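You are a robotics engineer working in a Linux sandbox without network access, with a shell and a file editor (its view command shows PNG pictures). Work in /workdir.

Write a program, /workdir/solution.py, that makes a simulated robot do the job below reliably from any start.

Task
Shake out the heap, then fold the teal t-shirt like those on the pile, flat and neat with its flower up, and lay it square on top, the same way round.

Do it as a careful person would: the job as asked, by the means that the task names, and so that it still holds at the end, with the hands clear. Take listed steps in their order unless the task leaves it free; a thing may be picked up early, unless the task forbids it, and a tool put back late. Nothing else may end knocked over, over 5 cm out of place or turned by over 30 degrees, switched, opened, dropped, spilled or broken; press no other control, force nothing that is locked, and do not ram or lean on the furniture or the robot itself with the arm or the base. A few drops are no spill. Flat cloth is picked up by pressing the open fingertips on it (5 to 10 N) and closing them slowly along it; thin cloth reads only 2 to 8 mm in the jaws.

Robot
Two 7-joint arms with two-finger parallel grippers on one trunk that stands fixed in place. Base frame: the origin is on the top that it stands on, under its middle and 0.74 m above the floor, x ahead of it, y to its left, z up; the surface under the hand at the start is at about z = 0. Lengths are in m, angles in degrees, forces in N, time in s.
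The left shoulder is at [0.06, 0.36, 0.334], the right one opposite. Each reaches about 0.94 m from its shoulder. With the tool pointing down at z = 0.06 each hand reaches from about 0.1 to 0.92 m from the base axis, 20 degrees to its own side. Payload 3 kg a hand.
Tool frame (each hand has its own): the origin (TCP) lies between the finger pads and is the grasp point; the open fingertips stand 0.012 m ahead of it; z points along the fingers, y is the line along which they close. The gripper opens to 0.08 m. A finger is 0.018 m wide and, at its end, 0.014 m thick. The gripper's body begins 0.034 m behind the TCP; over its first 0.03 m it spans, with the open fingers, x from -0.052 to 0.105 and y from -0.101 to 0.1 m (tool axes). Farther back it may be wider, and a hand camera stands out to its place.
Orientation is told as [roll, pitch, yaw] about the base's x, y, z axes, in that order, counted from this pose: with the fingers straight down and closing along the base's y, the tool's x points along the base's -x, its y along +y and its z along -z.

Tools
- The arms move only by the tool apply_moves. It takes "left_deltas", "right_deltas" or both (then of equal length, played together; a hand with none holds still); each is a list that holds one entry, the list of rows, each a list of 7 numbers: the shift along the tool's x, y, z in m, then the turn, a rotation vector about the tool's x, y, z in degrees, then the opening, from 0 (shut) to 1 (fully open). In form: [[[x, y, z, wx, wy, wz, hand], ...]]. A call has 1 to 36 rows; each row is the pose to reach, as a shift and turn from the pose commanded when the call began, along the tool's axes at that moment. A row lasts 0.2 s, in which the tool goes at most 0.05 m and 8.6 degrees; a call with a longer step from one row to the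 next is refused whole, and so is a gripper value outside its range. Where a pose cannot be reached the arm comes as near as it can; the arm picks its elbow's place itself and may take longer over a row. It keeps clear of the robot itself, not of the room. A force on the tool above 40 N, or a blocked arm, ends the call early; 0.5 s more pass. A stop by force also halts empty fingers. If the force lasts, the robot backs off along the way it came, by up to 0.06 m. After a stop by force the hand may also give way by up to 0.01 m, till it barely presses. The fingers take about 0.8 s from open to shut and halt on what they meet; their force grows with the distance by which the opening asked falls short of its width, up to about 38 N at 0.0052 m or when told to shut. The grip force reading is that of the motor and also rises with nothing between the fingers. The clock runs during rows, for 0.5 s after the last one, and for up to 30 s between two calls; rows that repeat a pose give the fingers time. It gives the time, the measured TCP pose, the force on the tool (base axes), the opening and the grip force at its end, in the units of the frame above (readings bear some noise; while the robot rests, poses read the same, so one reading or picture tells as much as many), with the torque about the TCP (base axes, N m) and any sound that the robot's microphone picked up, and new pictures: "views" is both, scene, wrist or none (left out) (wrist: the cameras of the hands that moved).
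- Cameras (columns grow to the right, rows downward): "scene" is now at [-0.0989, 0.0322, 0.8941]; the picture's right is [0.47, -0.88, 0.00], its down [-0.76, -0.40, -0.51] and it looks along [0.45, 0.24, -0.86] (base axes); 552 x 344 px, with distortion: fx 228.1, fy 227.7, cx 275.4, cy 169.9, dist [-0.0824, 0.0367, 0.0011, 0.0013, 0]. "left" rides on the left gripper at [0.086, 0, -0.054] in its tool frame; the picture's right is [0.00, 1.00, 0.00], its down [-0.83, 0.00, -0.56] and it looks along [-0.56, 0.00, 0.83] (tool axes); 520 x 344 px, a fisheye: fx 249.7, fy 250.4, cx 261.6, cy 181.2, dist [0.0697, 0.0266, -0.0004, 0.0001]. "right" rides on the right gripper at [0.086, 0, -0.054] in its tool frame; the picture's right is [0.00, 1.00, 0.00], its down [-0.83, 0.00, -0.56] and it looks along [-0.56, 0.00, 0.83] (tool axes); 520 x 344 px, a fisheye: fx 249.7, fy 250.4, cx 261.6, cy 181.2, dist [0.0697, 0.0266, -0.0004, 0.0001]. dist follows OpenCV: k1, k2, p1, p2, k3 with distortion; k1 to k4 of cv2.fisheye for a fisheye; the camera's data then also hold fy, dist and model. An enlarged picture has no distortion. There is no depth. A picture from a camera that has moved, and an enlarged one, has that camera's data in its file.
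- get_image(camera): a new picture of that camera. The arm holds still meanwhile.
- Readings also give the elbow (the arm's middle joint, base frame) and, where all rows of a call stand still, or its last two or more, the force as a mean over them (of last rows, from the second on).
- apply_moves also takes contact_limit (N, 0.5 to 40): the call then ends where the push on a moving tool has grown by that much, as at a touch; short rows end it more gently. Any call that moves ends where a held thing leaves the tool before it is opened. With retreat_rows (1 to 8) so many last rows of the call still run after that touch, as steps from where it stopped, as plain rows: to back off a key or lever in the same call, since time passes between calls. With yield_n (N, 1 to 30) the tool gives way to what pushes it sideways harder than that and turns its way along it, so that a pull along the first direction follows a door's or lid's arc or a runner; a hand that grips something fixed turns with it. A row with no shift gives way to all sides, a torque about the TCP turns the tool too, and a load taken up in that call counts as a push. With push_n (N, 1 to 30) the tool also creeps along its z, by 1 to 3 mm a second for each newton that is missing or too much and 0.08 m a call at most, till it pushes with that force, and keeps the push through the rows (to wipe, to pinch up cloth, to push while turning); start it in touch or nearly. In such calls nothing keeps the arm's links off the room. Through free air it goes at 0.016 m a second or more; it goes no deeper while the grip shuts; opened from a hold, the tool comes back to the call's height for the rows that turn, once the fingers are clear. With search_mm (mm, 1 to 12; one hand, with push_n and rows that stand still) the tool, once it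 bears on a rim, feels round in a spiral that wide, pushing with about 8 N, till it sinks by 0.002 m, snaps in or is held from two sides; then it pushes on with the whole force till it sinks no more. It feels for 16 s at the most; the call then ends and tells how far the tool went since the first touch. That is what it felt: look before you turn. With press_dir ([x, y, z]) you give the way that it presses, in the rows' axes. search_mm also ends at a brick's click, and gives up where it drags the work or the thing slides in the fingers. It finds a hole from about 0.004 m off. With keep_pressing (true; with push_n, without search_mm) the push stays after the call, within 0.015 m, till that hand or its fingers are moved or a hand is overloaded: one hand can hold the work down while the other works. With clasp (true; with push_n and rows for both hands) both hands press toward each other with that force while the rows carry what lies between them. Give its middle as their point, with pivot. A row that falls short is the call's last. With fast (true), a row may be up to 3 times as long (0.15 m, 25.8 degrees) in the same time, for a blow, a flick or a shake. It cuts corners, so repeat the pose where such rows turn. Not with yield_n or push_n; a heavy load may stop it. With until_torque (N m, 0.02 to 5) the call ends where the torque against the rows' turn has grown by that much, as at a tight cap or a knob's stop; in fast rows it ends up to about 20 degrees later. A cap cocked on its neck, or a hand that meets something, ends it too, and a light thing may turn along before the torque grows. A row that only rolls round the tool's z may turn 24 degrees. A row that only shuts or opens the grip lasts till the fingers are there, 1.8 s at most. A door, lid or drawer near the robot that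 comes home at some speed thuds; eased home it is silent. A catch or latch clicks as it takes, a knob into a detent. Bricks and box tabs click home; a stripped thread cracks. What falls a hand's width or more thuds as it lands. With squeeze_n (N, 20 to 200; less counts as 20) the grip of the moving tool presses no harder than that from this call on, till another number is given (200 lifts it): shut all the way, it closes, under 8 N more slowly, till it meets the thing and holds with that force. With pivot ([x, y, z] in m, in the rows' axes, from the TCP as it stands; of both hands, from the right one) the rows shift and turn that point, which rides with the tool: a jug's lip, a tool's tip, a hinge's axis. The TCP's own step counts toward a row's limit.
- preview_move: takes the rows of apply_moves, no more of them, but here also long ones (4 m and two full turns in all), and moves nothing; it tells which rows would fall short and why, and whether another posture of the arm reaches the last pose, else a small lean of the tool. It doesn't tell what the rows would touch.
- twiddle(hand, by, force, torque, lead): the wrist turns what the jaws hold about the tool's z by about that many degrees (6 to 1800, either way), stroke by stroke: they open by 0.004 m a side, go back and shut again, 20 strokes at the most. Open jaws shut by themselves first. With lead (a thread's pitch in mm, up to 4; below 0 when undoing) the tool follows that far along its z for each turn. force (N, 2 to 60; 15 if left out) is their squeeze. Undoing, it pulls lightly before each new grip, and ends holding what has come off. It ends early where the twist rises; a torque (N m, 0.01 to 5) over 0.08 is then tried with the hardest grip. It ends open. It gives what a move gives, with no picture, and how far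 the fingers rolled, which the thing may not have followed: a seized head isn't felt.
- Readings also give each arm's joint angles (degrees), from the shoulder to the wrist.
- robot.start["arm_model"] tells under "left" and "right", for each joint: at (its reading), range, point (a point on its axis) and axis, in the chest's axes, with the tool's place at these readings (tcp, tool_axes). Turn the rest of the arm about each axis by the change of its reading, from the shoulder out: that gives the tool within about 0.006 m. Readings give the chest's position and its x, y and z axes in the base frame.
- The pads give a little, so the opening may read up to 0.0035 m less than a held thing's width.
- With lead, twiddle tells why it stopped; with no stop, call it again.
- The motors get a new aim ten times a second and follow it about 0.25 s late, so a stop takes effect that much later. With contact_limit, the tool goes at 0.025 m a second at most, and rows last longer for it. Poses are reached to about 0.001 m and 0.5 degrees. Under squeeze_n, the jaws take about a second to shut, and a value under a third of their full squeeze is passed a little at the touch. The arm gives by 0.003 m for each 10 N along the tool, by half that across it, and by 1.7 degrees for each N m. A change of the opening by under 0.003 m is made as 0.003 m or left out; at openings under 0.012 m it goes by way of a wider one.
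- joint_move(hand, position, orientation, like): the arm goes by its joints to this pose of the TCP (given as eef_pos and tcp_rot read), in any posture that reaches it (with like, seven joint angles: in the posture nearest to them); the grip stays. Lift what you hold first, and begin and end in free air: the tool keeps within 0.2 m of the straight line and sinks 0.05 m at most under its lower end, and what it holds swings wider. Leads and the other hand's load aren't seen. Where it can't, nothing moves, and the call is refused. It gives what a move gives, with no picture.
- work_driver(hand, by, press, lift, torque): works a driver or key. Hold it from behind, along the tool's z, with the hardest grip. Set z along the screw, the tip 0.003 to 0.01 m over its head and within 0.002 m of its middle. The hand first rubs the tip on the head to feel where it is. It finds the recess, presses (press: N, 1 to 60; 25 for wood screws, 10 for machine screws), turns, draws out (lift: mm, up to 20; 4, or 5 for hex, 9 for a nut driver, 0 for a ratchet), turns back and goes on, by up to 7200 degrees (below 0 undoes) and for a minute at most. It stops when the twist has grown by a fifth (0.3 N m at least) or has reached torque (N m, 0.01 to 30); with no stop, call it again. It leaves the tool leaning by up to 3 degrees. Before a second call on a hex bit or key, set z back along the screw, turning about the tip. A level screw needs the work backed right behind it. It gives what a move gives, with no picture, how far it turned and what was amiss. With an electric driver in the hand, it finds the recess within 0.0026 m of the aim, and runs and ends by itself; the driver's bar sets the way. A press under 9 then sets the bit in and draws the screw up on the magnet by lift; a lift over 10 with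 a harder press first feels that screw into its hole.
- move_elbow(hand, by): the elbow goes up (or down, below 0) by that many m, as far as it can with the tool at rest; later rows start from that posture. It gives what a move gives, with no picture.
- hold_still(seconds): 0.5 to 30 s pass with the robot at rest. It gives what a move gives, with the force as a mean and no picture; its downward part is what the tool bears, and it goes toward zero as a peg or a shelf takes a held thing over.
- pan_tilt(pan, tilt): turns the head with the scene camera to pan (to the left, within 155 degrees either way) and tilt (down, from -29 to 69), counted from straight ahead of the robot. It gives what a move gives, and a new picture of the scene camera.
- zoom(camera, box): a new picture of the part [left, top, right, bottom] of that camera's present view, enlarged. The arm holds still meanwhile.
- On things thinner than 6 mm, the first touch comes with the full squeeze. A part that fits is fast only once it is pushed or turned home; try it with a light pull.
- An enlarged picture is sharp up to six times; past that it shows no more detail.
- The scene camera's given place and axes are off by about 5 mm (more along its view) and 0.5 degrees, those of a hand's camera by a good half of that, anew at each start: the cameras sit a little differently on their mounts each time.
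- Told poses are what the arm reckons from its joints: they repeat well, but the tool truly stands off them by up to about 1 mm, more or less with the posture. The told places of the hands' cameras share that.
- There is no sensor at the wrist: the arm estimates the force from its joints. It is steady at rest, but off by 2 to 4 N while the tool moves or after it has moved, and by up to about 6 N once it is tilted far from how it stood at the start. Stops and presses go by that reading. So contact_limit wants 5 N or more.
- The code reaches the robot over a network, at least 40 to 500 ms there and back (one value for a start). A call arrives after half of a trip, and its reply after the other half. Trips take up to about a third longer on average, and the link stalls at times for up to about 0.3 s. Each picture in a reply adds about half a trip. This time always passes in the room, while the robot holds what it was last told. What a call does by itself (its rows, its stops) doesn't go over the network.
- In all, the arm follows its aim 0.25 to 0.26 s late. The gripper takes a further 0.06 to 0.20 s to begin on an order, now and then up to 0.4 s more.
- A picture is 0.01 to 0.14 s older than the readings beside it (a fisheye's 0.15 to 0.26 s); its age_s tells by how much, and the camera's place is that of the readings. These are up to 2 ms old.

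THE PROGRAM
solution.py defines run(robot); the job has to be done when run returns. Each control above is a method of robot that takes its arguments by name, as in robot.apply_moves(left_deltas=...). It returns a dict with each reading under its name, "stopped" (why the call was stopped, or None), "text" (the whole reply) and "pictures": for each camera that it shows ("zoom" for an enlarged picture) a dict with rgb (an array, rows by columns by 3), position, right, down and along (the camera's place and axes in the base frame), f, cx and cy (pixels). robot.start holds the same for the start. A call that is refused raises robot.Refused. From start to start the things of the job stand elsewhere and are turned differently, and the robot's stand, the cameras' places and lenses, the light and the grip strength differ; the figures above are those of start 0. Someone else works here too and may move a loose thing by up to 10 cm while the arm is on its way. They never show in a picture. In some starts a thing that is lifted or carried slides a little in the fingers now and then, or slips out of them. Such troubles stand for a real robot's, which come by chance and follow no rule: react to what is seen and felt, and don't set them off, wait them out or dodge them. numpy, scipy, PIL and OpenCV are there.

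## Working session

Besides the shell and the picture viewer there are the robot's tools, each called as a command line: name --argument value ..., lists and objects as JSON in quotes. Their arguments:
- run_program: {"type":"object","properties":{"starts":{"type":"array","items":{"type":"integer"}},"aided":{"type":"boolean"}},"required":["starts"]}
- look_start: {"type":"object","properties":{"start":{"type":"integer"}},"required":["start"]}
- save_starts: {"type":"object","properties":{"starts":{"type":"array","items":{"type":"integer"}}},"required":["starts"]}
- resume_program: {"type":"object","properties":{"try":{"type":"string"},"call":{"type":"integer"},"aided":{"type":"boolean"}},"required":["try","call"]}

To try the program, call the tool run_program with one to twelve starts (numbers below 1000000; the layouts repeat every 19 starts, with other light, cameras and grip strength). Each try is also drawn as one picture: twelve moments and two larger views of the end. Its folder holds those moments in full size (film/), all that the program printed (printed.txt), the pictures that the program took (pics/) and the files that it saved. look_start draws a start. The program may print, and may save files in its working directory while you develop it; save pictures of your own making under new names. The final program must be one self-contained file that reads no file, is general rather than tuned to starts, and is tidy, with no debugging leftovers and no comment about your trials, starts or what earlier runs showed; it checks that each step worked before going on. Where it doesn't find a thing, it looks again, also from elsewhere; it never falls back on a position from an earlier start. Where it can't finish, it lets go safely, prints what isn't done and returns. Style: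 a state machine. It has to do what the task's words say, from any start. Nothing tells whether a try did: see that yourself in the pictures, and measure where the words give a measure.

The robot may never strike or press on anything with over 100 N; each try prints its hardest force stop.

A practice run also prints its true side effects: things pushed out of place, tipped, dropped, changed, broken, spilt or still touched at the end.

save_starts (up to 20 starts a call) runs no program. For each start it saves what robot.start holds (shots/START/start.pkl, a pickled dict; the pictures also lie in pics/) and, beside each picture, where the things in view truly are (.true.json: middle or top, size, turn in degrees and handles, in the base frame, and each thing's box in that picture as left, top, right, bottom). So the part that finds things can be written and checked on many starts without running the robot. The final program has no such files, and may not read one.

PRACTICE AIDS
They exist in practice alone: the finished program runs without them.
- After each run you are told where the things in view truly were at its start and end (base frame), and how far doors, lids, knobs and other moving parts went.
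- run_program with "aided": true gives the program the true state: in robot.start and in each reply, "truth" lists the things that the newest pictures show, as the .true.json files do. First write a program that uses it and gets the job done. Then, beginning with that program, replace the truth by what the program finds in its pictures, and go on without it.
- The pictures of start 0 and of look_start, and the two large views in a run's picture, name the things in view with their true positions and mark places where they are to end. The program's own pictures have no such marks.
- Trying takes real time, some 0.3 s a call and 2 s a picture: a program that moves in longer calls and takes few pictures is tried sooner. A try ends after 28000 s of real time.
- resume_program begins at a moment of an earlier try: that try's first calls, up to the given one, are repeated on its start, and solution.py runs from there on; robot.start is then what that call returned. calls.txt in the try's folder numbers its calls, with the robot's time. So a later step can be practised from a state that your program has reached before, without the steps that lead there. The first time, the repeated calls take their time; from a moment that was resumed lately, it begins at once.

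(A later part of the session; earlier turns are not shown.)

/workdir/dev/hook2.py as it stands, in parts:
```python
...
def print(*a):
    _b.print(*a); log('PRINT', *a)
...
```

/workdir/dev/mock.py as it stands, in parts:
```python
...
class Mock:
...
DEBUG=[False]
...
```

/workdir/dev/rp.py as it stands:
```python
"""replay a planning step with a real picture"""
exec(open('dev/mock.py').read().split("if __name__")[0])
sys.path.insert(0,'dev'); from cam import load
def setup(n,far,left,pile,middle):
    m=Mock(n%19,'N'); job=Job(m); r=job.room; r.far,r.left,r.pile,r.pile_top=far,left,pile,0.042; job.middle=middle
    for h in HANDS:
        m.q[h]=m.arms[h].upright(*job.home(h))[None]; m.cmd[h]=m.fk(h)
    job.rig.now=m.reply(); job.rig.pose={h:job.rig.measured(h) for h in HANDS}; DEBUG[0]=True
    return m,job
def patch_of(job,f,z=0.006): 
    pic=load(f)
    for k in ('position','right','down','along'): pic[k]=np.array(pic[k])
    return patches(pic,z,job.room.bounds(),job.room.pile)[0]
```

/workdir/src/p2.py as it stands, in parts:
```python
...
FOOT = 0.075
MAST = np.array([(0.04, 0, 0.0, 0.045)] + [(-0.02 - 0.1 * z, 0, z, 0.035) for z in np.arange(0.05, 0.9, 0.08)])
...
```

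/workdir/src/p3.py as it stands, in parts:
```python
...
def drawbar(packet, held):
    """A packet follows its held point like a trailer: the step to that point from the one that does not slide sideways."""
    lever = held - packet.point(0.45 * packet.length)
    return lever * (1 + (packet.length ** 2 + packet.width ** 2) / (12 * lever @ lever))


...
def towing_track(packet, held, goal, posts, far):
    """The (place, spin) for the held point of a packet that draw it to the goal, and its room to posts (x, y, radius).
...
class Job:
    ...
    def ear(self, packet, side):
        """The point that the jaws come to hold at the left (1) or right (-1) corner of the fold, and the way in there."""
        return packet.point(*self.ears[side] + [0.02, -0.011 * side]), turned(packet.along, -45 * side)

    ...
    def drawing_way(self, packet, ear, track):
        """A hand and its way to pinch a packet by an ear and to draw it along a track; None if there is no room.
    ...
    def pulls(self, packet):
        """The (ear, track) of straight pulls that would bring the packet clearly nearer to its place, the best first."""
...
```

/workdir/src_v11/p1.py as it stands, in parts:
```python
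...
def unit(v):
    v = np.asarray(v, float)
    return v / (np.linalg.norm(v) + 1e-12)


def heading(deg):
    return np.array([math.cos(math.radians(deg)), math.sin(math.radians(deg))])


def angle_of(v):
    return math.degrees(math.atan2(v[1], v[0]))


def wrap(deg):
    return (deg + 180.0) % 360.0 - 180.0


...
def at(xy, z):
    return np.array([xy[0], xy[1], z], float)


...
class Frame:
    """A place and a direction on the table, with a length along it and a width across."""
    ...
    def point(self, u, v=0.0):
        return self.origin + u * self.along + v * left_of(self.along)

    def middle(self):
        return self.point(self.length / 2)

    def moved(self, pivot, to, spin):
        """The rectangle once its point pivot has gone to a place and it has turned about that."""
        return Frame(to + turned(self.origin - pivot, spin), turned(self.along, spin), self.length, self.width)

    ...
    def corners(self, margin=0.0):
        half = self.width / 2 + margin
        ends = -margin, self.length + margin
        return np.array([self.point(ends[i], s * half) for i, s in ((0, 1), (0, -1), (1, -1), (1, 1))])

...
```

```bash
cd /workdir && cat dev/st.py dev/td.py dev/ft.py dev/sp.py dev/build.py dev/stop3.py dev/trace.py; ls runs | tail -15; ls runs/045_start100
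```

```text
# stack views of runs, in the pile's frame: st.py run...
import sys,glob,json,re,numpy as np,cv2,math
sys.path.insert(0,'dev'); from cam import load
exec(open('src/p1.py').read())
rows=[]
for run in sys.argv[1:]:
    d='runs/'+run; L=open(d+'/log.txt').read()
    g=[float(x) for x in re.findall(r'STACK .* goal Frame\(\[([-\d.]+), ([-\d.]+)\] (-?\d+)deg ([\d.]+)x([\d.]+)',L)[0]]
    G=Frame(np.array(g[:2]),heading(g[2]),g[3],g[4]); n=len({l for l in L.split('\n') if 'STACK' in l})
    fs=[f for f in sorted(glob.glob(d+'/pics/*.png')) if 'scene' not in f and 'zoom' not in f]
    P=[]
    for f in fs:
        p=load(f)
        for k in ('position','right','down','along'): p[k]=np.array(p[k])
        P.append((f,p))
    k=max(i for i in range(7,len(fs)-1) if fs[i].endswith('left.png') and fs[i+1]==fs[i].replace('left','right') and 0.22<P[i][1]['position'][2]<0.42)
    ims=[]
    for j,(f,p) in enumerate([P[k+2]]+P[k+4:k+4+n]):
        F=G
        if j==0:
            a=[float(x) for x in re.findall(r'as_folded Frame\(\[([-\d.]+), ([-\d.]+)\] (-?\d+)deg',L.split('STATE check_packet')[-1])[0]]; F=Frame(np.array(a[:2]),heading(a[2]),g[3],g[4])
        us,vs=np.meshgrid(np.linspace(0.33,-0.07,400),np.linspace(0.2,-0.15,350),indexing='ij')
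        W=np.insert(F.point(us[...,None],vs[...,None]),2,0.05 if j else 0.02,axis=-1); px=project(p,W).astype(np.float32)
        im=cv2.remap(p['rgb'],px[...,0],px[...,1],cv2.INTER_CUBIC)[...,::-1].astype(np.float32); im=np.clip(255*(im/np.percentile(im,99))**0.9,0,255).astype(np.uint8).copy()
        cv2.rectangle(im,(int(200-g[4]*500),int(330-g[3]*1000)),(int(200+g[4]*500),330),(0,0,255),1)
        cv2.putText(im,f[9:].replace('pics/',''),(3,394),0,.45,(0,0,255),1); ims.append(im)
    ims=(ims+[ims[0]*0]*3)[:3] if len(ims)<=3 else [ims[0],ims[1],ims[-1]]
    rows.append(np.hstack(ims))
while len(rows)%2: rows.append(rows[0]*0)
cv2.imwrite('pics/m.png',np.vstack([np.hstack(rows[i:i+2]) for i in range(0,len(rows),2)]))
# tow data: release point against the true box afterwards
import sys,re,ast,json,numpy as np,math
for run in sys.argv[1:]:
    L=open(run+'/log.txt').read().split('\n'); st=''; rel=None
    for i,l in enumerate(L):
        if l.startswith('STATE'): st=l.split()[1]
        if st in('tow','nudge') and l.startswith('   draw'): dr=l.split(None,2); tr=ast.literal_eval(dr[2]); ear=int(dr[1])
        if st in('tow','nudge') and l.startswith('   let_go'): rel=(st,ast.literal_eval(l.split('let_go',1)[1].strip()))
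        if rel and st=='check_stack' and 'TRUE' in l and 'corners' in l:
            T=json.loads(l.split('TRUE',1)[1]); C=np.array(T['corners'])[:,:2]; P=[m for m in L[i:i+3] if 'PILE [[' in m] or [m for m in L[:i] if 'PILE [[' in m][-1:]; S=[m for m in L[i:i+6] if 'STACK' in m]
            if not P: print(run,'no pile'); rel=None; continue
            pc,py=max(ast.literal_eval(P[0].split('PILE')[1].strip()),key=lambda t:t[0][2]); a=math.radians(py+90); R=np.array([[math.cos(a),math.sin(a)],[-math.sin(a),math.cos(a)]])
            loc=(C-pc[:2])@R.T; loc=loc[np.argsort(np.arctan2(loc[:,1],loc[:,0]))]; (h,v),=rel[1].items(); hl=R@(np.array(v[0][:2])-pc[:2])
            ideal=np.array([[-1,-1],[1,-1],[1,1],[-1,1]])*[0.1145,0.0945]; d=(loc-ideal)*1000
            print(run[5:],rel[0],h[0],'tilt %2.0f'%math.degrees(math.acos(-v[2][2])),'pile %3.0f'%(py+90),'held',np.round(hl*1000),'FR RR RL FL',np.round(d).astype(int).tolist(),'top %.3f'%T['top_z'],'neck',np.round(1000*R@(np.array(T['neck'][:2])-pc[:2])) if 'neck' in T else '',S and S[0].split('misfit')[1]); rel=None
exec(open('src/p1.py').read()+open('src/p2.py').read()+open('src/p3.py').read())
import glob,re,ast,json
FR=r'Frame\(\[([-\d.]+), ([-\d.]+)\] (-?\d+)deg ([\d.]+)x([\d.]+)\)'
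def fr(m): m=[float(x) for x in m]; return Frame(np.array(m[:2]),heading(m[2]),m[3],m[4])
D=[]
for d in sorted(glob.glob('runs/0[34]*')):
    try: L=open(d+'/log.txt').read()
    except: continue
    for m in re.finditer(r'STATE tow',L):
        a,b=L[:m.start()],L[m.start():]
        a=a[a.rfind('STATE check_packet'):]
        dr=re.search(r'draw (-?1) (.*)',b); st=re.search(r'STACK '+FR+' goal '+FR,b); T=re.search(r'STATE check_stack.*?TRUE (\{[^\n]*)',b,re.S)
        f=re.findall('as_folded '+FR,a)
        if not(dr and st and f and T): continue
        packet=fr(f[0]); tr=np.array([p for p,_ in ast.literal_eval(dr.group(2))]); end,goal=fr(st.groups()[:5]),fr(st.groups()[5:])
        C=np.array(json.loads(T.group(1))['corners'])[:,:2]; ta=(angle_of(C[1]-C[0]+C[2]-C[3])-angle_of(end.along)+45)%90-45+angle_of(end.along)
        held=packet.point(0.024,packet.width/2-0.017)
        D.append((d[5:],packet,held,tr,end,goal,ta))
if __name__=='__main__':
  def pred(x,k,delta):
    _,packet,held,tr,end,goal,ta=x
    bar=turned(drawbar(packet,held),delta)*k
    return trailing(bar,np.vstack([held,tr]))[0][-1]+angle_of(packet.along)
  for x in D:
    n,packet,held,tr,end,goal,ta=x
    print(n,'pile %3.0f'%angle_of(goal.along),'held',np.round(goal.local(tr[-1]),3),'heads rel',[round(wrap(angle_of(s)-angle_of(goal.along))) for s in np.diff(tr,axis=0)[-5:]],'pred %.0f mine %.0f true %.0f'%tuple(v-angle_of(goal.along) for v in (pred(x,1,0),angle_of(end.along),ta)))
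  for name,S in (('direct',[x for x in D if x[5].local(x[3][-1])[1]<0.095]),('short',[x for x in D if x[5].local(x[3][-1])[1]>=0.095])):
    best=[]
    for k in (0.3,0.4,0.5,0.6,0.8,1.0,1.3):
        for dl in np.arange(-15,20):
            e=np.array([(angle_of(x[4].along)+x[6])/2-pred(x,k,dl) for x in S]); best.append((np.sqrt((e**2).mean()).round(1),k,dl,e.round().tolist()))
    print(name); [print('  ',b) for b in sorted(best)[:4]]
# strips and packets of runs: sp.py run...
import sys,glob,json,re,subprocess,numpy as np
args=[]
for run in sys.argv[1:]:
    d='runs/'+run; L=open(d+'/log.txt').read()
    fs=[f for f in sorted(glob.glob(d+'/pics/*.png')) if 'scene' not in f and 'zoom' not in f]
    z={f:json.load(open(f[:-4]+'.json'))['position'] for f in fs}
    k=[i for i,f in enumerate(fs[:-2]) if i>6 and f.endswith('left.png') and fs[i+1]==f.replace('left','right') and 0.22<z[f][2]<0.42]
    if not k: continue
    k=k[-1]; b=[float(x) for x in re.findall(r'as_body Frame\(\[([-\d.]+), ([-\d.]+)\]',L)[-1]]
    args+=[f'{fs[k-1]}:{b[0]-0.22},{b[1]},0.006,0.24',f'{fs[k+2]}:{b[0]-0.2},{b[1]},0.02,0.16']
    print(run,fs[k-1][-14:],fs[k+2][-14:])
import cv2
sys.path.insert(0,'dev'); from cam import *
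ims=[]
for a in args:
    f,c=a.split(':'); x,y,z,r=[float(v) for v in c.split(',')]; w=r*0.62 if r>0.2 else r*0.85
    im=topview(load(f),x-r,x+r,y-w,y+w,r/250,z,False)[:500,:,::-1].astype(np.float32)
    im=np.clip(255*(im/np.percentile(im,99))**0.9,0,255).astype(np.uint8).copy(); im=cv2.resize(im,(310 if r>0.2 else 425,500))
    cv2.putText(im,f.replace('runs/','').replace('pics/',''),(3,494),0,.45,(0,0,255),1); ims.append(im)
ims=[np.hstack(ims[i:i+2]) for i in range(0,len(ims),2)]
while len(ims)%2: ims.append(ims[0]*0)
cv2.imwrite('pics/m.png',np.vstack([np.hstack(ims[i:i+2]) for i in range(0,len(ims),2)]))
import sys,re
s=open('src/p1.py').read()+open('src/p2.py').read()+open('src/p3.py').read()
if len(sys.argv)>1:
    body=s[s.index('# ------------------------------------------------------------ states'):]
    states=[n for n in re.findall(r'    def (\w+)\(self\):',body) if n not in ('find_shirt','hem_from_head','give_up','shoulders')]
    s+='\n_STATES=%r\n'%states+open('dev/hook2.py').read()
    for f in sys.argv[1:]:
        if f!='-': s+=open(f).read()
open('solution.py','w').write(s)
compile(s,'solution.py','exec')
_rec = Job.recover
def _stop(self):
    self.recovers = getattr(self, 'recovers', 0) + 1
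    if self.recovers > 2 or self.rig.now['t'] > 170:
        self.ending = True
    if self.recovers > 5:
        log('DEV STOP'); return None
    return _rec(self)
_stop.__name__ = 'recover'
Job.recover = _stop
_tl = Job.take_lowest
def _tl2(self):
    if getattr(self, 'ending', False):
        self.rig.picture('scene')
        log('DEV STOP'); return None
    return _tl(self)
_tl2.__name__ = 'take_lowest'
Job.take_lowest = _tl2
_let = Job.let_go
def _let2(self, hands, *a, **k):
    log('   let_go', {h: (self.rig.place(h), yaw_of(self.rig.axes(h)), self.rig.axes(h)[:, 2]) for h in hands})
    return _let(self, hands, *a, **k)
Job.let_go = _let2
_pinch = Job.pinch
def _pinch2(self, ways, *a, **k):
    log('   pinch', {h: (w[1][0], yaw_of(w[1][1]), w[1][1][:, 2]) for h, w in ways.items()})
    return _pinch(self, ways, *a, **k)
Job.pinch = _pinch2
_pulls = Job.pulls
def _pulls2(self, packet):
    r = _pulls(self, packet)
    log('   goal', self.goal, 'packet', packet, 'spin %.1f' % wrap(angle_of(packet.along) - angle_of(self.goal.along)), 'misfit', self.misfits(packet).max(), 'pulls', [(e, t[-1]) for e, t in r])
    return r
Job.pulls = _pulls2
_pic = Rig.picture
def _pic2(self, camera):
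    r = self.call('get_image', camera=camera)
    t = [(t['centre'], t['yaw']) for t in r.get('truth') or [] if 'yaw' in t]
    if t: log('   PILE', t)
    return r['pictures'][camera]
Rig.picture = _pic2
_mis = Job.misfits
def _mis2(self, packet):
    import sys
    if sys._getframe(1).f_code.co_name == 'check_stack': log('   STACK', packet, 'goal', self.goal, 'misfit', _mis(self, packet).max())
    return _mis(self, packet)
Job.misfits = _mis2
_draw = Job.draw
def _draw2(self, ear, track):
    log('   draw', ear, [(p, round(s)) for p, s in track])
    return _draw(self, ear, track)
Job.draw = _draw2
_ex = Job.excess
def _ex2(self, patch, side, stations):
    r = _ex(self, patch, side, stations)
    log('   excess', side, 'allow', float(self.allowance), 'u0', float(stations[0]), (1000 * r).round().astype(int).tolist())
    return r
Job.excess = _ex2
_fl = Patch.flowers
def _fl2(self):
    r = _fl(self)
    log('   flowers', [(m, round(s), round(o, 2)) for m, s, o in r])
    return r
Patch.flowers = _fl2
044_start94
044_start96
044_start98
045_start100
045_start101
045_start102
045_start103
045_start104
045_start105
045_start108
045_start110
045_start111
045_start114
045_start116
045_start118
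calls.txt
film
film.png
log.txt
pics
printed.txt
solution.py
```

```bash
cd /workdir && python3 dev/td.py runs/045_* 2>&1 | head -100
```

```text
045_start100 tow l tilt 17 pile  31 held [ 21. 106.] FR RR RL FL [[112, 57], [71, 38], [80, 1], [126, 30]] top 0.083 neck [185.  13.]  0.112
045_start100 nudge l tilt 44 pile  31 held [-104.  -73.] FR RR RL FL [[-11, 11], [-54, -41], [-5, -70], [32, -18]] top 0.080 neck [ 85. -61.]  0.013
045_start101 tow l tilt 56 pile  -8 held [-24. 158.] FR RR RL FL [[112, 89], [59, 137], [9, 120], [49, 69]] top 0.082 neck [156. 133.]  0.146
045_start101 nudge l tilt 31 pile  -7 held [-74. -74.] FR RR RL FL [[29, 33], [-33, 16], [-25, 63], [24, 35]] top 0.072 neck [104.  24.]  0.039
045_start101 nudge l tilt 31 pile  -2 held [-82. -60.] FR RR RL FL [[36, 21], [-40, 9], [-31, 64], [20, 32]] top 0.072 neck [98. 13.]  0.024
045_start102 tow l tilt 55 pile  18 held [-17. 140.] FR RR RL FL [[128, 91], [81, 156], [29, 113], [80, 61]] top 0.075 neck [178. 134.]  0.159
045_start102 nudge l tilt 31 pile  18 held [-84. -68.] FR RR RL FL [[10, 24], [-17, 54], [-37, 27], [-14, 16]] top 0.076 neck [96. 41.]  0.039
045_start103 tow l tilt 31 pile   4 held [-23. 143.] FR RR RL FL [[98, 92], [62, 121], [40, 93], [66, 58]] top 0.071 neck [176. 107.]  0.123
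045_start103 nudge l tilt 47 pile   7 held [-68. -58.] FR RR RL FL [[34, 23], [-4, 29], [-21, 34], [3, -1]] top 0.077 neck [109.  27.]  0.025
045_start108 tow l tilt 17 pile  -5 held [-18. 137.] FR RR RL FL [[297, 139], [26, 307], [-113, -88], [66, 53]] top 0.077 neck [169. 119.]  0.144
045_start108 nudge l tilt 46 pile  -3 held [-73. -57.] FR RR RL FL [[23, 29], [-5, 36], [-31, 25], [6, -4]] top 0.088 neck [100.  14.]  0.025
045_start110 tow l tilt 31 pile -31 held [-27. 147.] FR RR RL FL [[100, 79], [65, 142], [1, 111], [58, 51]] top 0.074 neck [150. 110.]  0.139
045_start110 nudge l tilt 31 pile -30 held [-84. -67.] FR RR RL FL [[15, 11], [-22, 28], [-44, 26], [-1, 0]] top 0.082 neck [90. 16.]  0.027
045_start116 tow l tilt 17 pile   6 held [-17. 145.] FR RR RL FL [[124, 86], [80, 125], [37, 115], [78, 59]] top 0.080 neck [171. 133.]  0.129
045_start116 nudge l tilt 50 pile   6 held [-76. -67.] FR RR RL FL [[12, 14], [-17, 26], [-39, 21], [-1, -3]] top 0.076 neck [92. 37.]  0.023
```

```bash
cd /workdir && python3 dev/st.py 045_start100 045_start101 045_start102 045_start103 045_start108 045_start110 045_start116 044_start93 && python3 dev/td.py runs/04[0-4]* 2>&1 | head -60
```

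```text
040_start53 tow l tilt 17 pile -31 held [-27. 153.] FR RR RL FL [[140, 97], [78, 152], [32, 128], [65, 58]] top 0.089 neck [175. 139.]  0.165
040_start53 nudge l tilt 48 pile -31 held [-79. -82.] FR RR RL FL [[24, -1], [-32, -6], [-32, 2], [-7, -24]] top 0.085 neck [92. -6.]  0.017
041_start59 tow l tilt 46 pile   6 held [-71.  56.] FR RR RL FL [[23, -18], [-26, -24], [-29, -30], [13, -38]] top 0.087 neck [ 94. -16.]  0.027
041_start62 tow l tilt 31 pile  15 held [-80.  75.] FR RR RL FL [[10, -26], [-20, -29], [-14, -46], [18, -26]] top 0.096 neck [ 95. -28.]  0.034
042_start70 tow l tilt 22 pile  -5 held [-84.  78.] FR RR RL FL [[-8, 10], [-19, -3], [-14, -23], [10, -8]] top 0.076 neck [102. -22.]  0.025
042_start72 tow l tilt 17 pile -31 held [-19. 138.] FR RR RL FL [[105, 84], [78, 124], [52, 99], [72, 47]] top 0.072 neck [178. 105.]  0.131
042_start72 nudge l tilt 31 pile -31 held [-84. -89.] FR RR RL FL [[18, 4], [-13, 5], [-19, 10], [-2, -15]] top 0.080 neck [109.  -2.]  0.005
042_start74 tow l tilt 18 pile  -8 held [-60. 109.] FR RR RL FL [[45, 37], [18, 42], [12, 18], [47, 39]] top 0.079 neck [123.  36.]  0.041
042_start74 nudge l tilt 46 pile  -8 held [-72. -79.] FR RR RL FL [[26, -4], [-11, 9], [-20, 10], [4, -7]] top 0.076 neck [108.   5.]  0.008
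044_start84 tow l tilt 24 pile   4 held [-97.  79.] FR RR RL FL [[-13, 19], [-17, -3], [-10, -14], [1, -4]] top 0.076 neck [111. -21.]  0.011
044_start86 tow l tilt 42 pile -21 held [-87.  83.] FR RR RL FL [[-42, 20], [-75, -44], [-16, -66], [8, 6]] top 0.077 neck [ 83. -45.]  0.068
044_start87 tow l tilt 31 pile  -7 held [-83.  73.] FR RR RL FL [[-17, 9], [-32, -18], [-2, -43], [20, -9]] top 0.078 neck [ 93. -43.]  0.036
044_start90 tow l tilt 44 pile  -1 held [-76.  81.] FR RR RL FL [[-18, 29], [-43, -19], [-17, -32], [26, 9]] top 0.080 neck [ 87. -25.]  0.033
044_start93 tow l tilt 31 pile  -8 held [-61. 112.] FR RR RL FL [[49, 48], [35, 73], [10, 34], [36, 34]] top 0.081 neck [124.  49.]  0.062
044_start93 nudge l tilt 46 pile  -8 held [-94. -72.] FR RR RL FL [[6, 6], [-20, 11], [-21, -4], [-11, 0]] top 0.082 neck [102.  -7.]  0.012
044_start94 tow l tilt 30 pile -17 held [-86.  78.] FR RR RL FL [[-31, 12], [-48, -25], [-11, -54], [13, -6]] top 0.077 neck [ 88. -45.]  0.046
044_start98 tow l tilt 36 pile -10 held [-80.  74.] FR RR RL FL [[-11, 12], [-55, -27], [-24, -41], [23, -6]] top 0.081 neck [ 83. -46.]  0.033
```

View /workdir/pics/m.png

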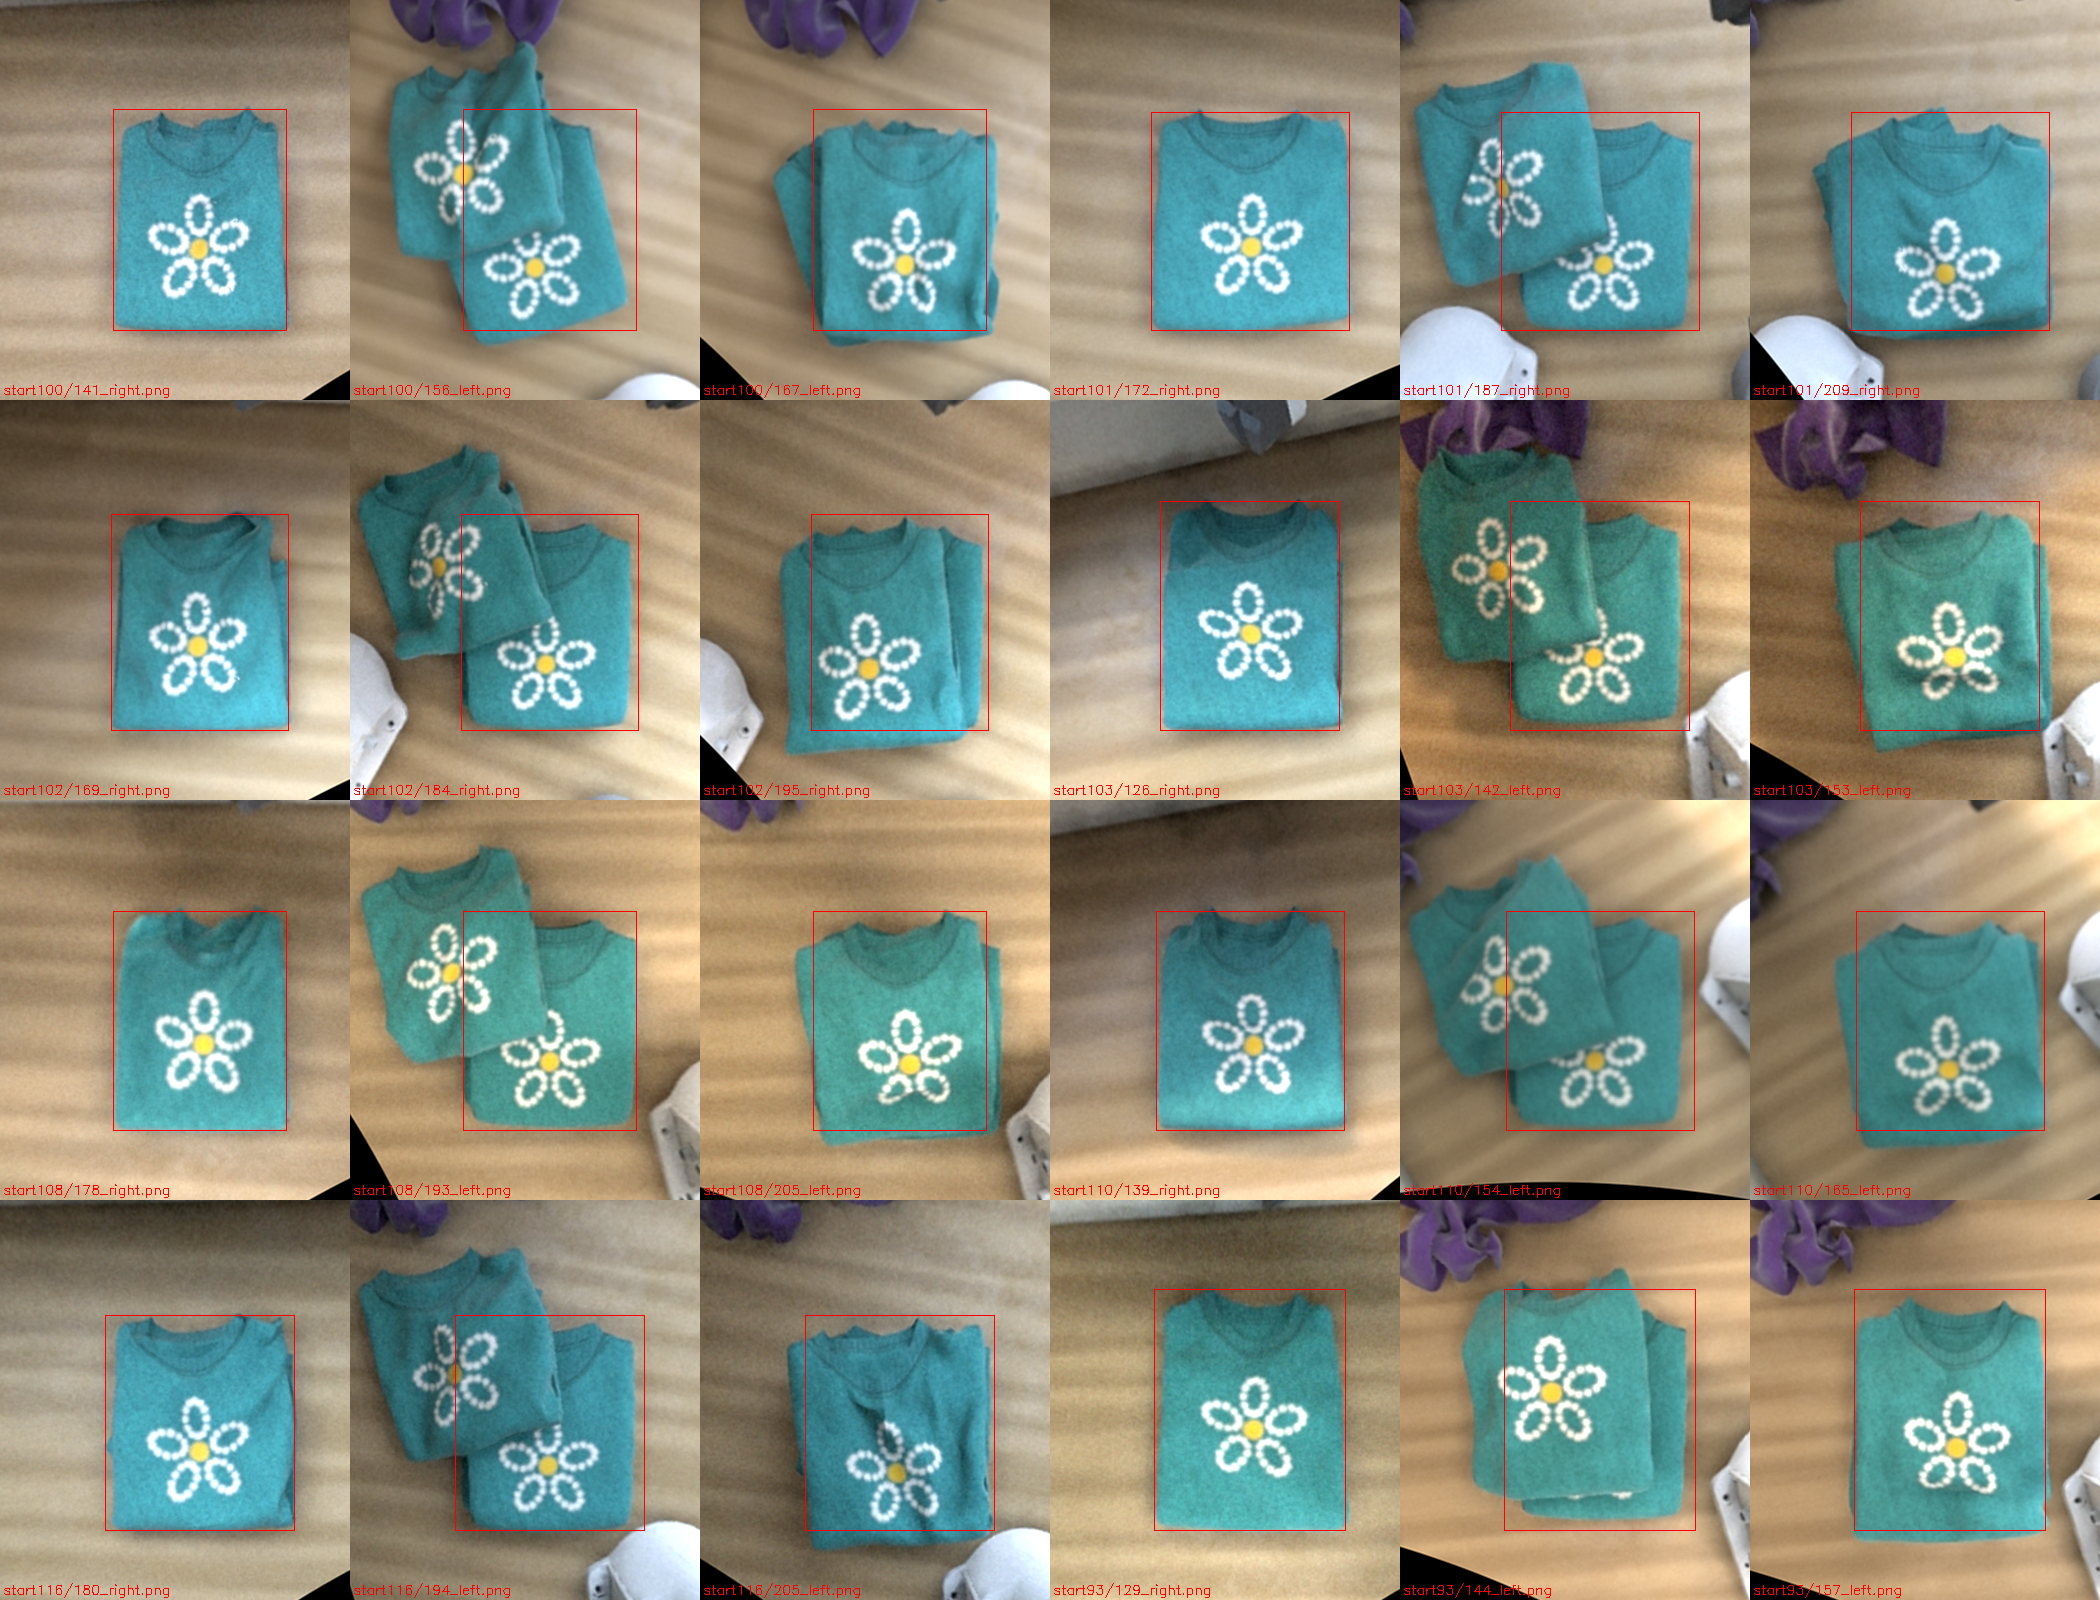

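```bash
cd /workdir && cat dev/fzt.py; cat dev/all.sh; grep -h "STATE\|draw" runs/045_start102/log.txt | tail -12 | cut -c1-700
```

```text
"""fuzz the tow"""
exec(open('dev/rp.py').read())
def trial(seed):
    g=np.random.default_rng(seed); n=seed%19; m=Mock(n,'N'); J=float(sys.argv[3])
    pile=m.pile.moved(m.pile.middle(),m.pile.middle()+J*g.uniform(-.03,.03,2),J*g.uniform(-10,10))
    pile=Frame(pile.point(-0.005),pile.along,0.222,0.182)
    m,job=setup(n,m.far+g.uniform(-.005,.005),m.left,pile,min(0,pile.corners()[:,1].min()-.215)); DEBUG[0]=V
    x=np.clip(job.room.far-0.085,.57,.68)-0.27+g.uniform(-0.015,0.025)
    p=job.packet=Frame(np.array([x,job.middle+g.uniform(-.02,.02)]),heading(g.uniform(-2,6)),0.222,0.188)
    job.ears={s:np.array([0.006,s*0.086]) for s in (1,-1)}
    job.goal=p.moved(p.middle(),pile.middle()+0.005*pile.along,wrap(angle_of(pile.along)-angle_of(p.along)))
    m.worst={}; m.state='tow'; out=[]; orig=job.let_go
    def let_go(hands,*a,**k):
        out.append([(h,np.round(job.rig.place(h),2).tolist(),round(yaw_of(job.rig.axes(h))),round(math.degrees(math.acos(min(1,-job.rig.axes(h)[2,2]))))) for h in hands]); orig(hands,*a,**k)
    job.let_go=let_go; t=time.time()
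    try:
        _d=job.draw
        def draw(e,tr):
            r=_d(e,tr)
            if r: out[-1]=(e,round(float(np.linalg.norm(np.diff([t[0] for t in tr],axis=0),axis=1).sum()),3),out[-1][0][0][0],*out[-1][0][1:])
            return r
        job.draw=draw
        job.tow(); M=lambda:job.misfits(job.packet).max(); mis=[M()]
        job.packet=job.packet.moved(job.ear(job.packet,1)[0],job.ear(job.packet,1)[0]+g.uniform(-.005,.005,2),(-13,5,-18,12)[seed//19%4]); mis.append(M())
        while job.nudges<3 and M()>0.019 and job.pulls(job.packet): job.nudge(); mis.append(M())
        print(seed,n,'ok',np.round(mis,3),out,{k:round(float(min(w[k] for w in m.worst.values())),3) for k in ('own','wall','gnd')},'cpu %.1f'%(time.time()-t))
    except Trouble as e: print(seed,n,'TROUBLE',e,pile.middle().round(3),round(angle_of(pile.along)),out)
V=len(sys.argv)>4
if __name__=='__main__':
  for seed in range(int(sys.argv[1]),int(sys.argv[2])): trial(seed)
c=${1:-F}
(OMP_NUM_THREADS=1 python3 dev/mock.py $c 0 1 2 3 4 5 6 7 8 9 > /tmp/a.txt 2>&1 &  OMP_NUM_THREADS=1 python3 dev/mock.py $c 10 11 12 13 14 15 16 17 18 > /tmp/b.txt 2>&1; wait); cat /tmp/a.txt /tmp/b.txt | cut -c1-260
STATE fold_side after call 112 wall 1613
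STATE fold_half after call 127 wall 1735
STATE check_packet after call 136 wall 1920
STATE tow after call 142 wall 1937
   draw 1 [[[0.412, -0.079], -5], [[0.407, -0.04], -12], [[0.403, 0.005], -19], [[0.398, 0.052], -24], [[0.389, 0.1], -27], [[0.375, 0.144], -27], [[0.354, 0.184], -25], [[0.326, 0.218], -21], [[0.289, 0.245], -14], [[0.245, 0.264], -6], [[0.196, 0.275], 3], [[0.153, 0.279], 11]]
STATE check_stack after call 149 wall 2158
STATE nudge after call 152 wall 2227
   draw -1 [[[0.228, 0.144], -8], [[0.203, 0.116], -14], [[0.178, 0.088], -19], [[0.153, 0.06], -23]]
STATE check_stack after call 159 wall 2369
STATE recover after call 162 wall 2377
STATE grab after call 169 wall 2394
STATE hang after call 183 wall 2501
```

```bash
cd /workdir && cat > dev/fzs.py <<'EOF'
"""which stages are feasible"""
exec(open('dev/rp.py').read())
def trial(seed):
    g=np.random.default_rng(seed); n=seed%19; m=Mock(n,'N'); J=float(sys.argv[3])
    pile=m.pile.moved(m.pile.middle(),m.pile.middle()+J*g.uniform(-.03,.03,2),J*g.uniform(-10,10))
    pile=Frame(pile.point(-0.005),pile.along,0.222,0.182)
    m,job=setup(n,m.far+g.uniform(-.005,.005),m.left,pile,min(0,pile.corners()[:,1].min()-.215)); DEBUG[0]=False
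    x=np.clip(job.room.far-0.085,.57,.68)-0.27+g.uniform(-0.015,0.025)
    p=packet=job.packet=Frame(np.array([x,job.middle+g.uniform(-.02,.02)]),heading(g.uniform(-2,6)),0.222,0.188)
    job.ears={s:np.array([0.006,s*0.086]) for s in (1,-1)}
    goal=job.goal=p.moved(p.middle(),pile.middle()+0.005*pile.along,wrap(angle_of(pile.along)-angle_of(p.along)))
    self=job; side=1
    posts = np.array([at(arm.shoulder, FOOT) for arm in self.rig.arms.values()] + [MAST[0, [0, 1, 3]]])
    last = unit(drawbar(goal, self.ear(goal, -side)[0])); held = self.ear(goal, side)[0]
    out=[]
    for short,spin in ((0,0),(0.025,0),(0.04,0),(0.055,0),(0.07,0)):
        stage = goal.moved(held, held - short * last, side * spin)
        track, room = towing_track(packet, self.ear(packet, side)[0], stage, posts, self.room.far)
        bar=drawbar(packet,self.ear(packet,side)[0]); err=track[-1][1]-wrap(angle_of(stage.along)-angle_of(packet.along))
        a=self.drawing_way(packet,side,track)
        b=[(e,self.drawing_way(stage,e,t)) for e,t in self.pulls(stage)] if short else []
        out.append('%.3f room %.3f err %3.0f %s %s'%(short,room,err,a and a[0][0],''.join((w[0][0] if w else '-') for e,w in b if e==-1)))
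    print(n,'pile',pile.middle().round(2),'%3.0f'%angle_of(pile.along),'Rear',self.ear(goal,-1)[0].round(2),' | '.join(out),flush=True)
for seed in range(int(sys.argv[1]),int(sys.argv[2])): trial(seed)
EOF
python3 dev/build.py && (OMP_NUM_THREADS=1 python3 dev/fzs.py 0 10 0 > /tmp/a.txt 2>&1 & OMP_NUM_THREADS=1 python3 dev/fzs.py 10 19 0 > /tmp/b.txt 2>&1; wait); cat /tmp/a.txt /tmp/b.txt
```

```text
0 pile [0.16 0.56] -17 Rear [0.06 0.51] 0.000 room -0.024 err   0 l  | 0.025 room -0.002 err   0 l l | 0.040 room 0.012 err   0 l l | 0.055 room 0.025 err   0 l l | 0.070 room 0.040 err   0 l l
1 pile [0.25 0.51] -12 Rear [0.16 0.46] 0.000 room 0.025 err  -1 l  | 0.025 room 0.049 err  -2 l l | 0.040 room 0.064 err  -2 l l | 0.055 room 0.078 err  -2 l l | 0.070 room 0.093 err  -2 l l
2 pile [0.23 0.52]   6 Rear [0.15 0.44] 0.000 room 0.007 err  -3 l  | 0.025 room 0.032 err  -3 l - | 0.040 room 0.046 err  -4 l l | 0.055 room 0.061 err  -4 l l | 0.070 room 0.075 err  -4 l l
3 pile [0.18 0.56] -10 Rear [0.09 0.5 ] 0.000 room -0.001 err  -0 l  | 0.025 room 0.019 err  -1 l l | 0.040 room 0.033 err  -1 l l | 0.055 room 0.045 err  -2 l l | 0.070 room 0.061 err  -2 l l
4 pile [0.12 0.57] -10 Rear [0.03 0.51] 0.000 room -0.043 err  -1 l  | 0.025 room -0.022 err  -1 l - | 0.040 room -0.010 err  -2 l l | 0.055 room 0.001 err  -1 l l | 0.070 room 0.017 err  -1 l -
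5 pile [0.26 0.55]  15 Rear [0.2  0.46] 0.000 room 0.052 err  -6 l  | 0.025 room 0.073 err  -6 l l | 0.040 room 0.086 err  -7 l l | 0.055 room 0.100 err  -7 l l | 0.070 room 0.114 err  -7 l l
6 pile [0.19 0.17]  -8 Rear [0.1 0.1] 0.000 room 0.020 err   2 l  | 0.025 room 0.018 err   1 l l | 0.040 room 0.020 err   0 l l | 0.055 room 0.024 err   0 l l | 0.070 room 0.030 err   0 l l
7 pile [0.2  0.15]  18 Rear [0.15 0.05] 0.000 room 0.037 err  -4 l  | 0.025 room 0.056 err  -4 l l | 0.040 room 0.045 err  -4 l l | 0.055 room 0.034 err  -5 l l | 0.070 room 0.024 err  -5 l l
8 pile [0.18 0.57]   4 Rear [0.11 0.49] 0.000 room 0.019 err  -3 l  | 0.025 room 0.042 err  -4 l l | 0.040 room 0.055 err  -5 l l | 0.055 room 0.072 err  -5 l l | 0.070 room 0.087 err  -4 l l
9 pile [0.22 0.2 ] -16 Rear [0.13 0.15] 0.000 room 0.023 err   2 l  | 0.025 room 0.039 err   2 l l | 0.040 room 0.050 err   1 l l | 0.055 room 0.061 err   1 l l | 0.070 room 0.072 err   0 l l
10 pile [0.22 0.14] -21 Rear [0.12 0.1 ] 0.000 room 0.040 err   2 l  | 0.025 room 0.063 err   2 l l | 0.040 room 0.074 err   0 l l | 0.055 room 0.083 err   1 l l | 0.070 room 0.094 err   0 l l
11 pile [0.25 0.52]  -7 Rear [0.16 0.46] 0.000 room 0.029 err  -2 l  | 0.025 room 0.054 err  -2 l l | 0.040 room 0.068 err  -3 l l | 0.055 room 0.082 err  -3 l l | 0.070 room 0.098 err  -3 l l
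12 pile [0.25 0.17]   6 Rear [0.17 0.09] 0.000 room 0.053 err  -3 l  | 0.025 room 0.048 err  -3 l l | 0.040 room 0.047 err  -4 l l | 0.055 room 0.049 err  -3 l l | 0.070 room 0.052 err  -4 l l
13 pile [0.18 0.56]  -5 Rear [0.1  0.49] 0.000 room 0.008 err  -1 l  | 0.025 room 0.028 err  -2 l l | 0.040 room 0.045 err  -2 l l | 0.055 room 0.058 err  -2 l l | 0.070 room 0.073 err  -2 l l
14 pile [0.23 0.15]  -1 Rear [0.15 0.08] 0.000 room 0.058 err   0 l  | 0.025 room 0.055 err  -1 l l | 0.040 room 0.056 err  -1 l l | 0.055 room 0.058 err  -2 l l | 0.070 room 0.062 err  -2 l l
15 pile [0.11 0.57] -31 Rear [-0.    0.55] 0.000 room -0.075 err   1 None  | 0.025 room -0.064 err   1 l - | 0.040 room -0.053 err   1 l - | 0.055 room -0.043 err   1 l - | 0.070 room -0.034 err   1 l l
16 pile [0.22 0.12]  -7 Rear [0.13 0.06] 0.000 room 0.032 err   0 l  | 0.025 room 0.056 err  -0 l l | 0.040 room 0.068 err  -1 l l | 0.055 room 0.070 err  -0 l l | 0.070 room 0.074 err  -1 l l
17 pile [0.16 0.57]  -8 Rear [0.07 0.51] 0.000 room -0.012 err  -2 l  | 0.025 room 0.012 err  -2 l l | 0.040 room 0.021 err  -3 l l | 0.055 room 0.037 err  -3 l l | 0.070 room 0.052 err  -3 l l
18 pile [0.25 0.51] -17 Rear [0.15 0.46] 0.000 room 0.025 err  -0 l  | 0.025 room 0.048 err  -0 l l | 0.040 room 0.063 err  -1 l l | 0.055 room 0.077 err  -1 l l | 0.070 room 0.092 err  -1 l l
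```

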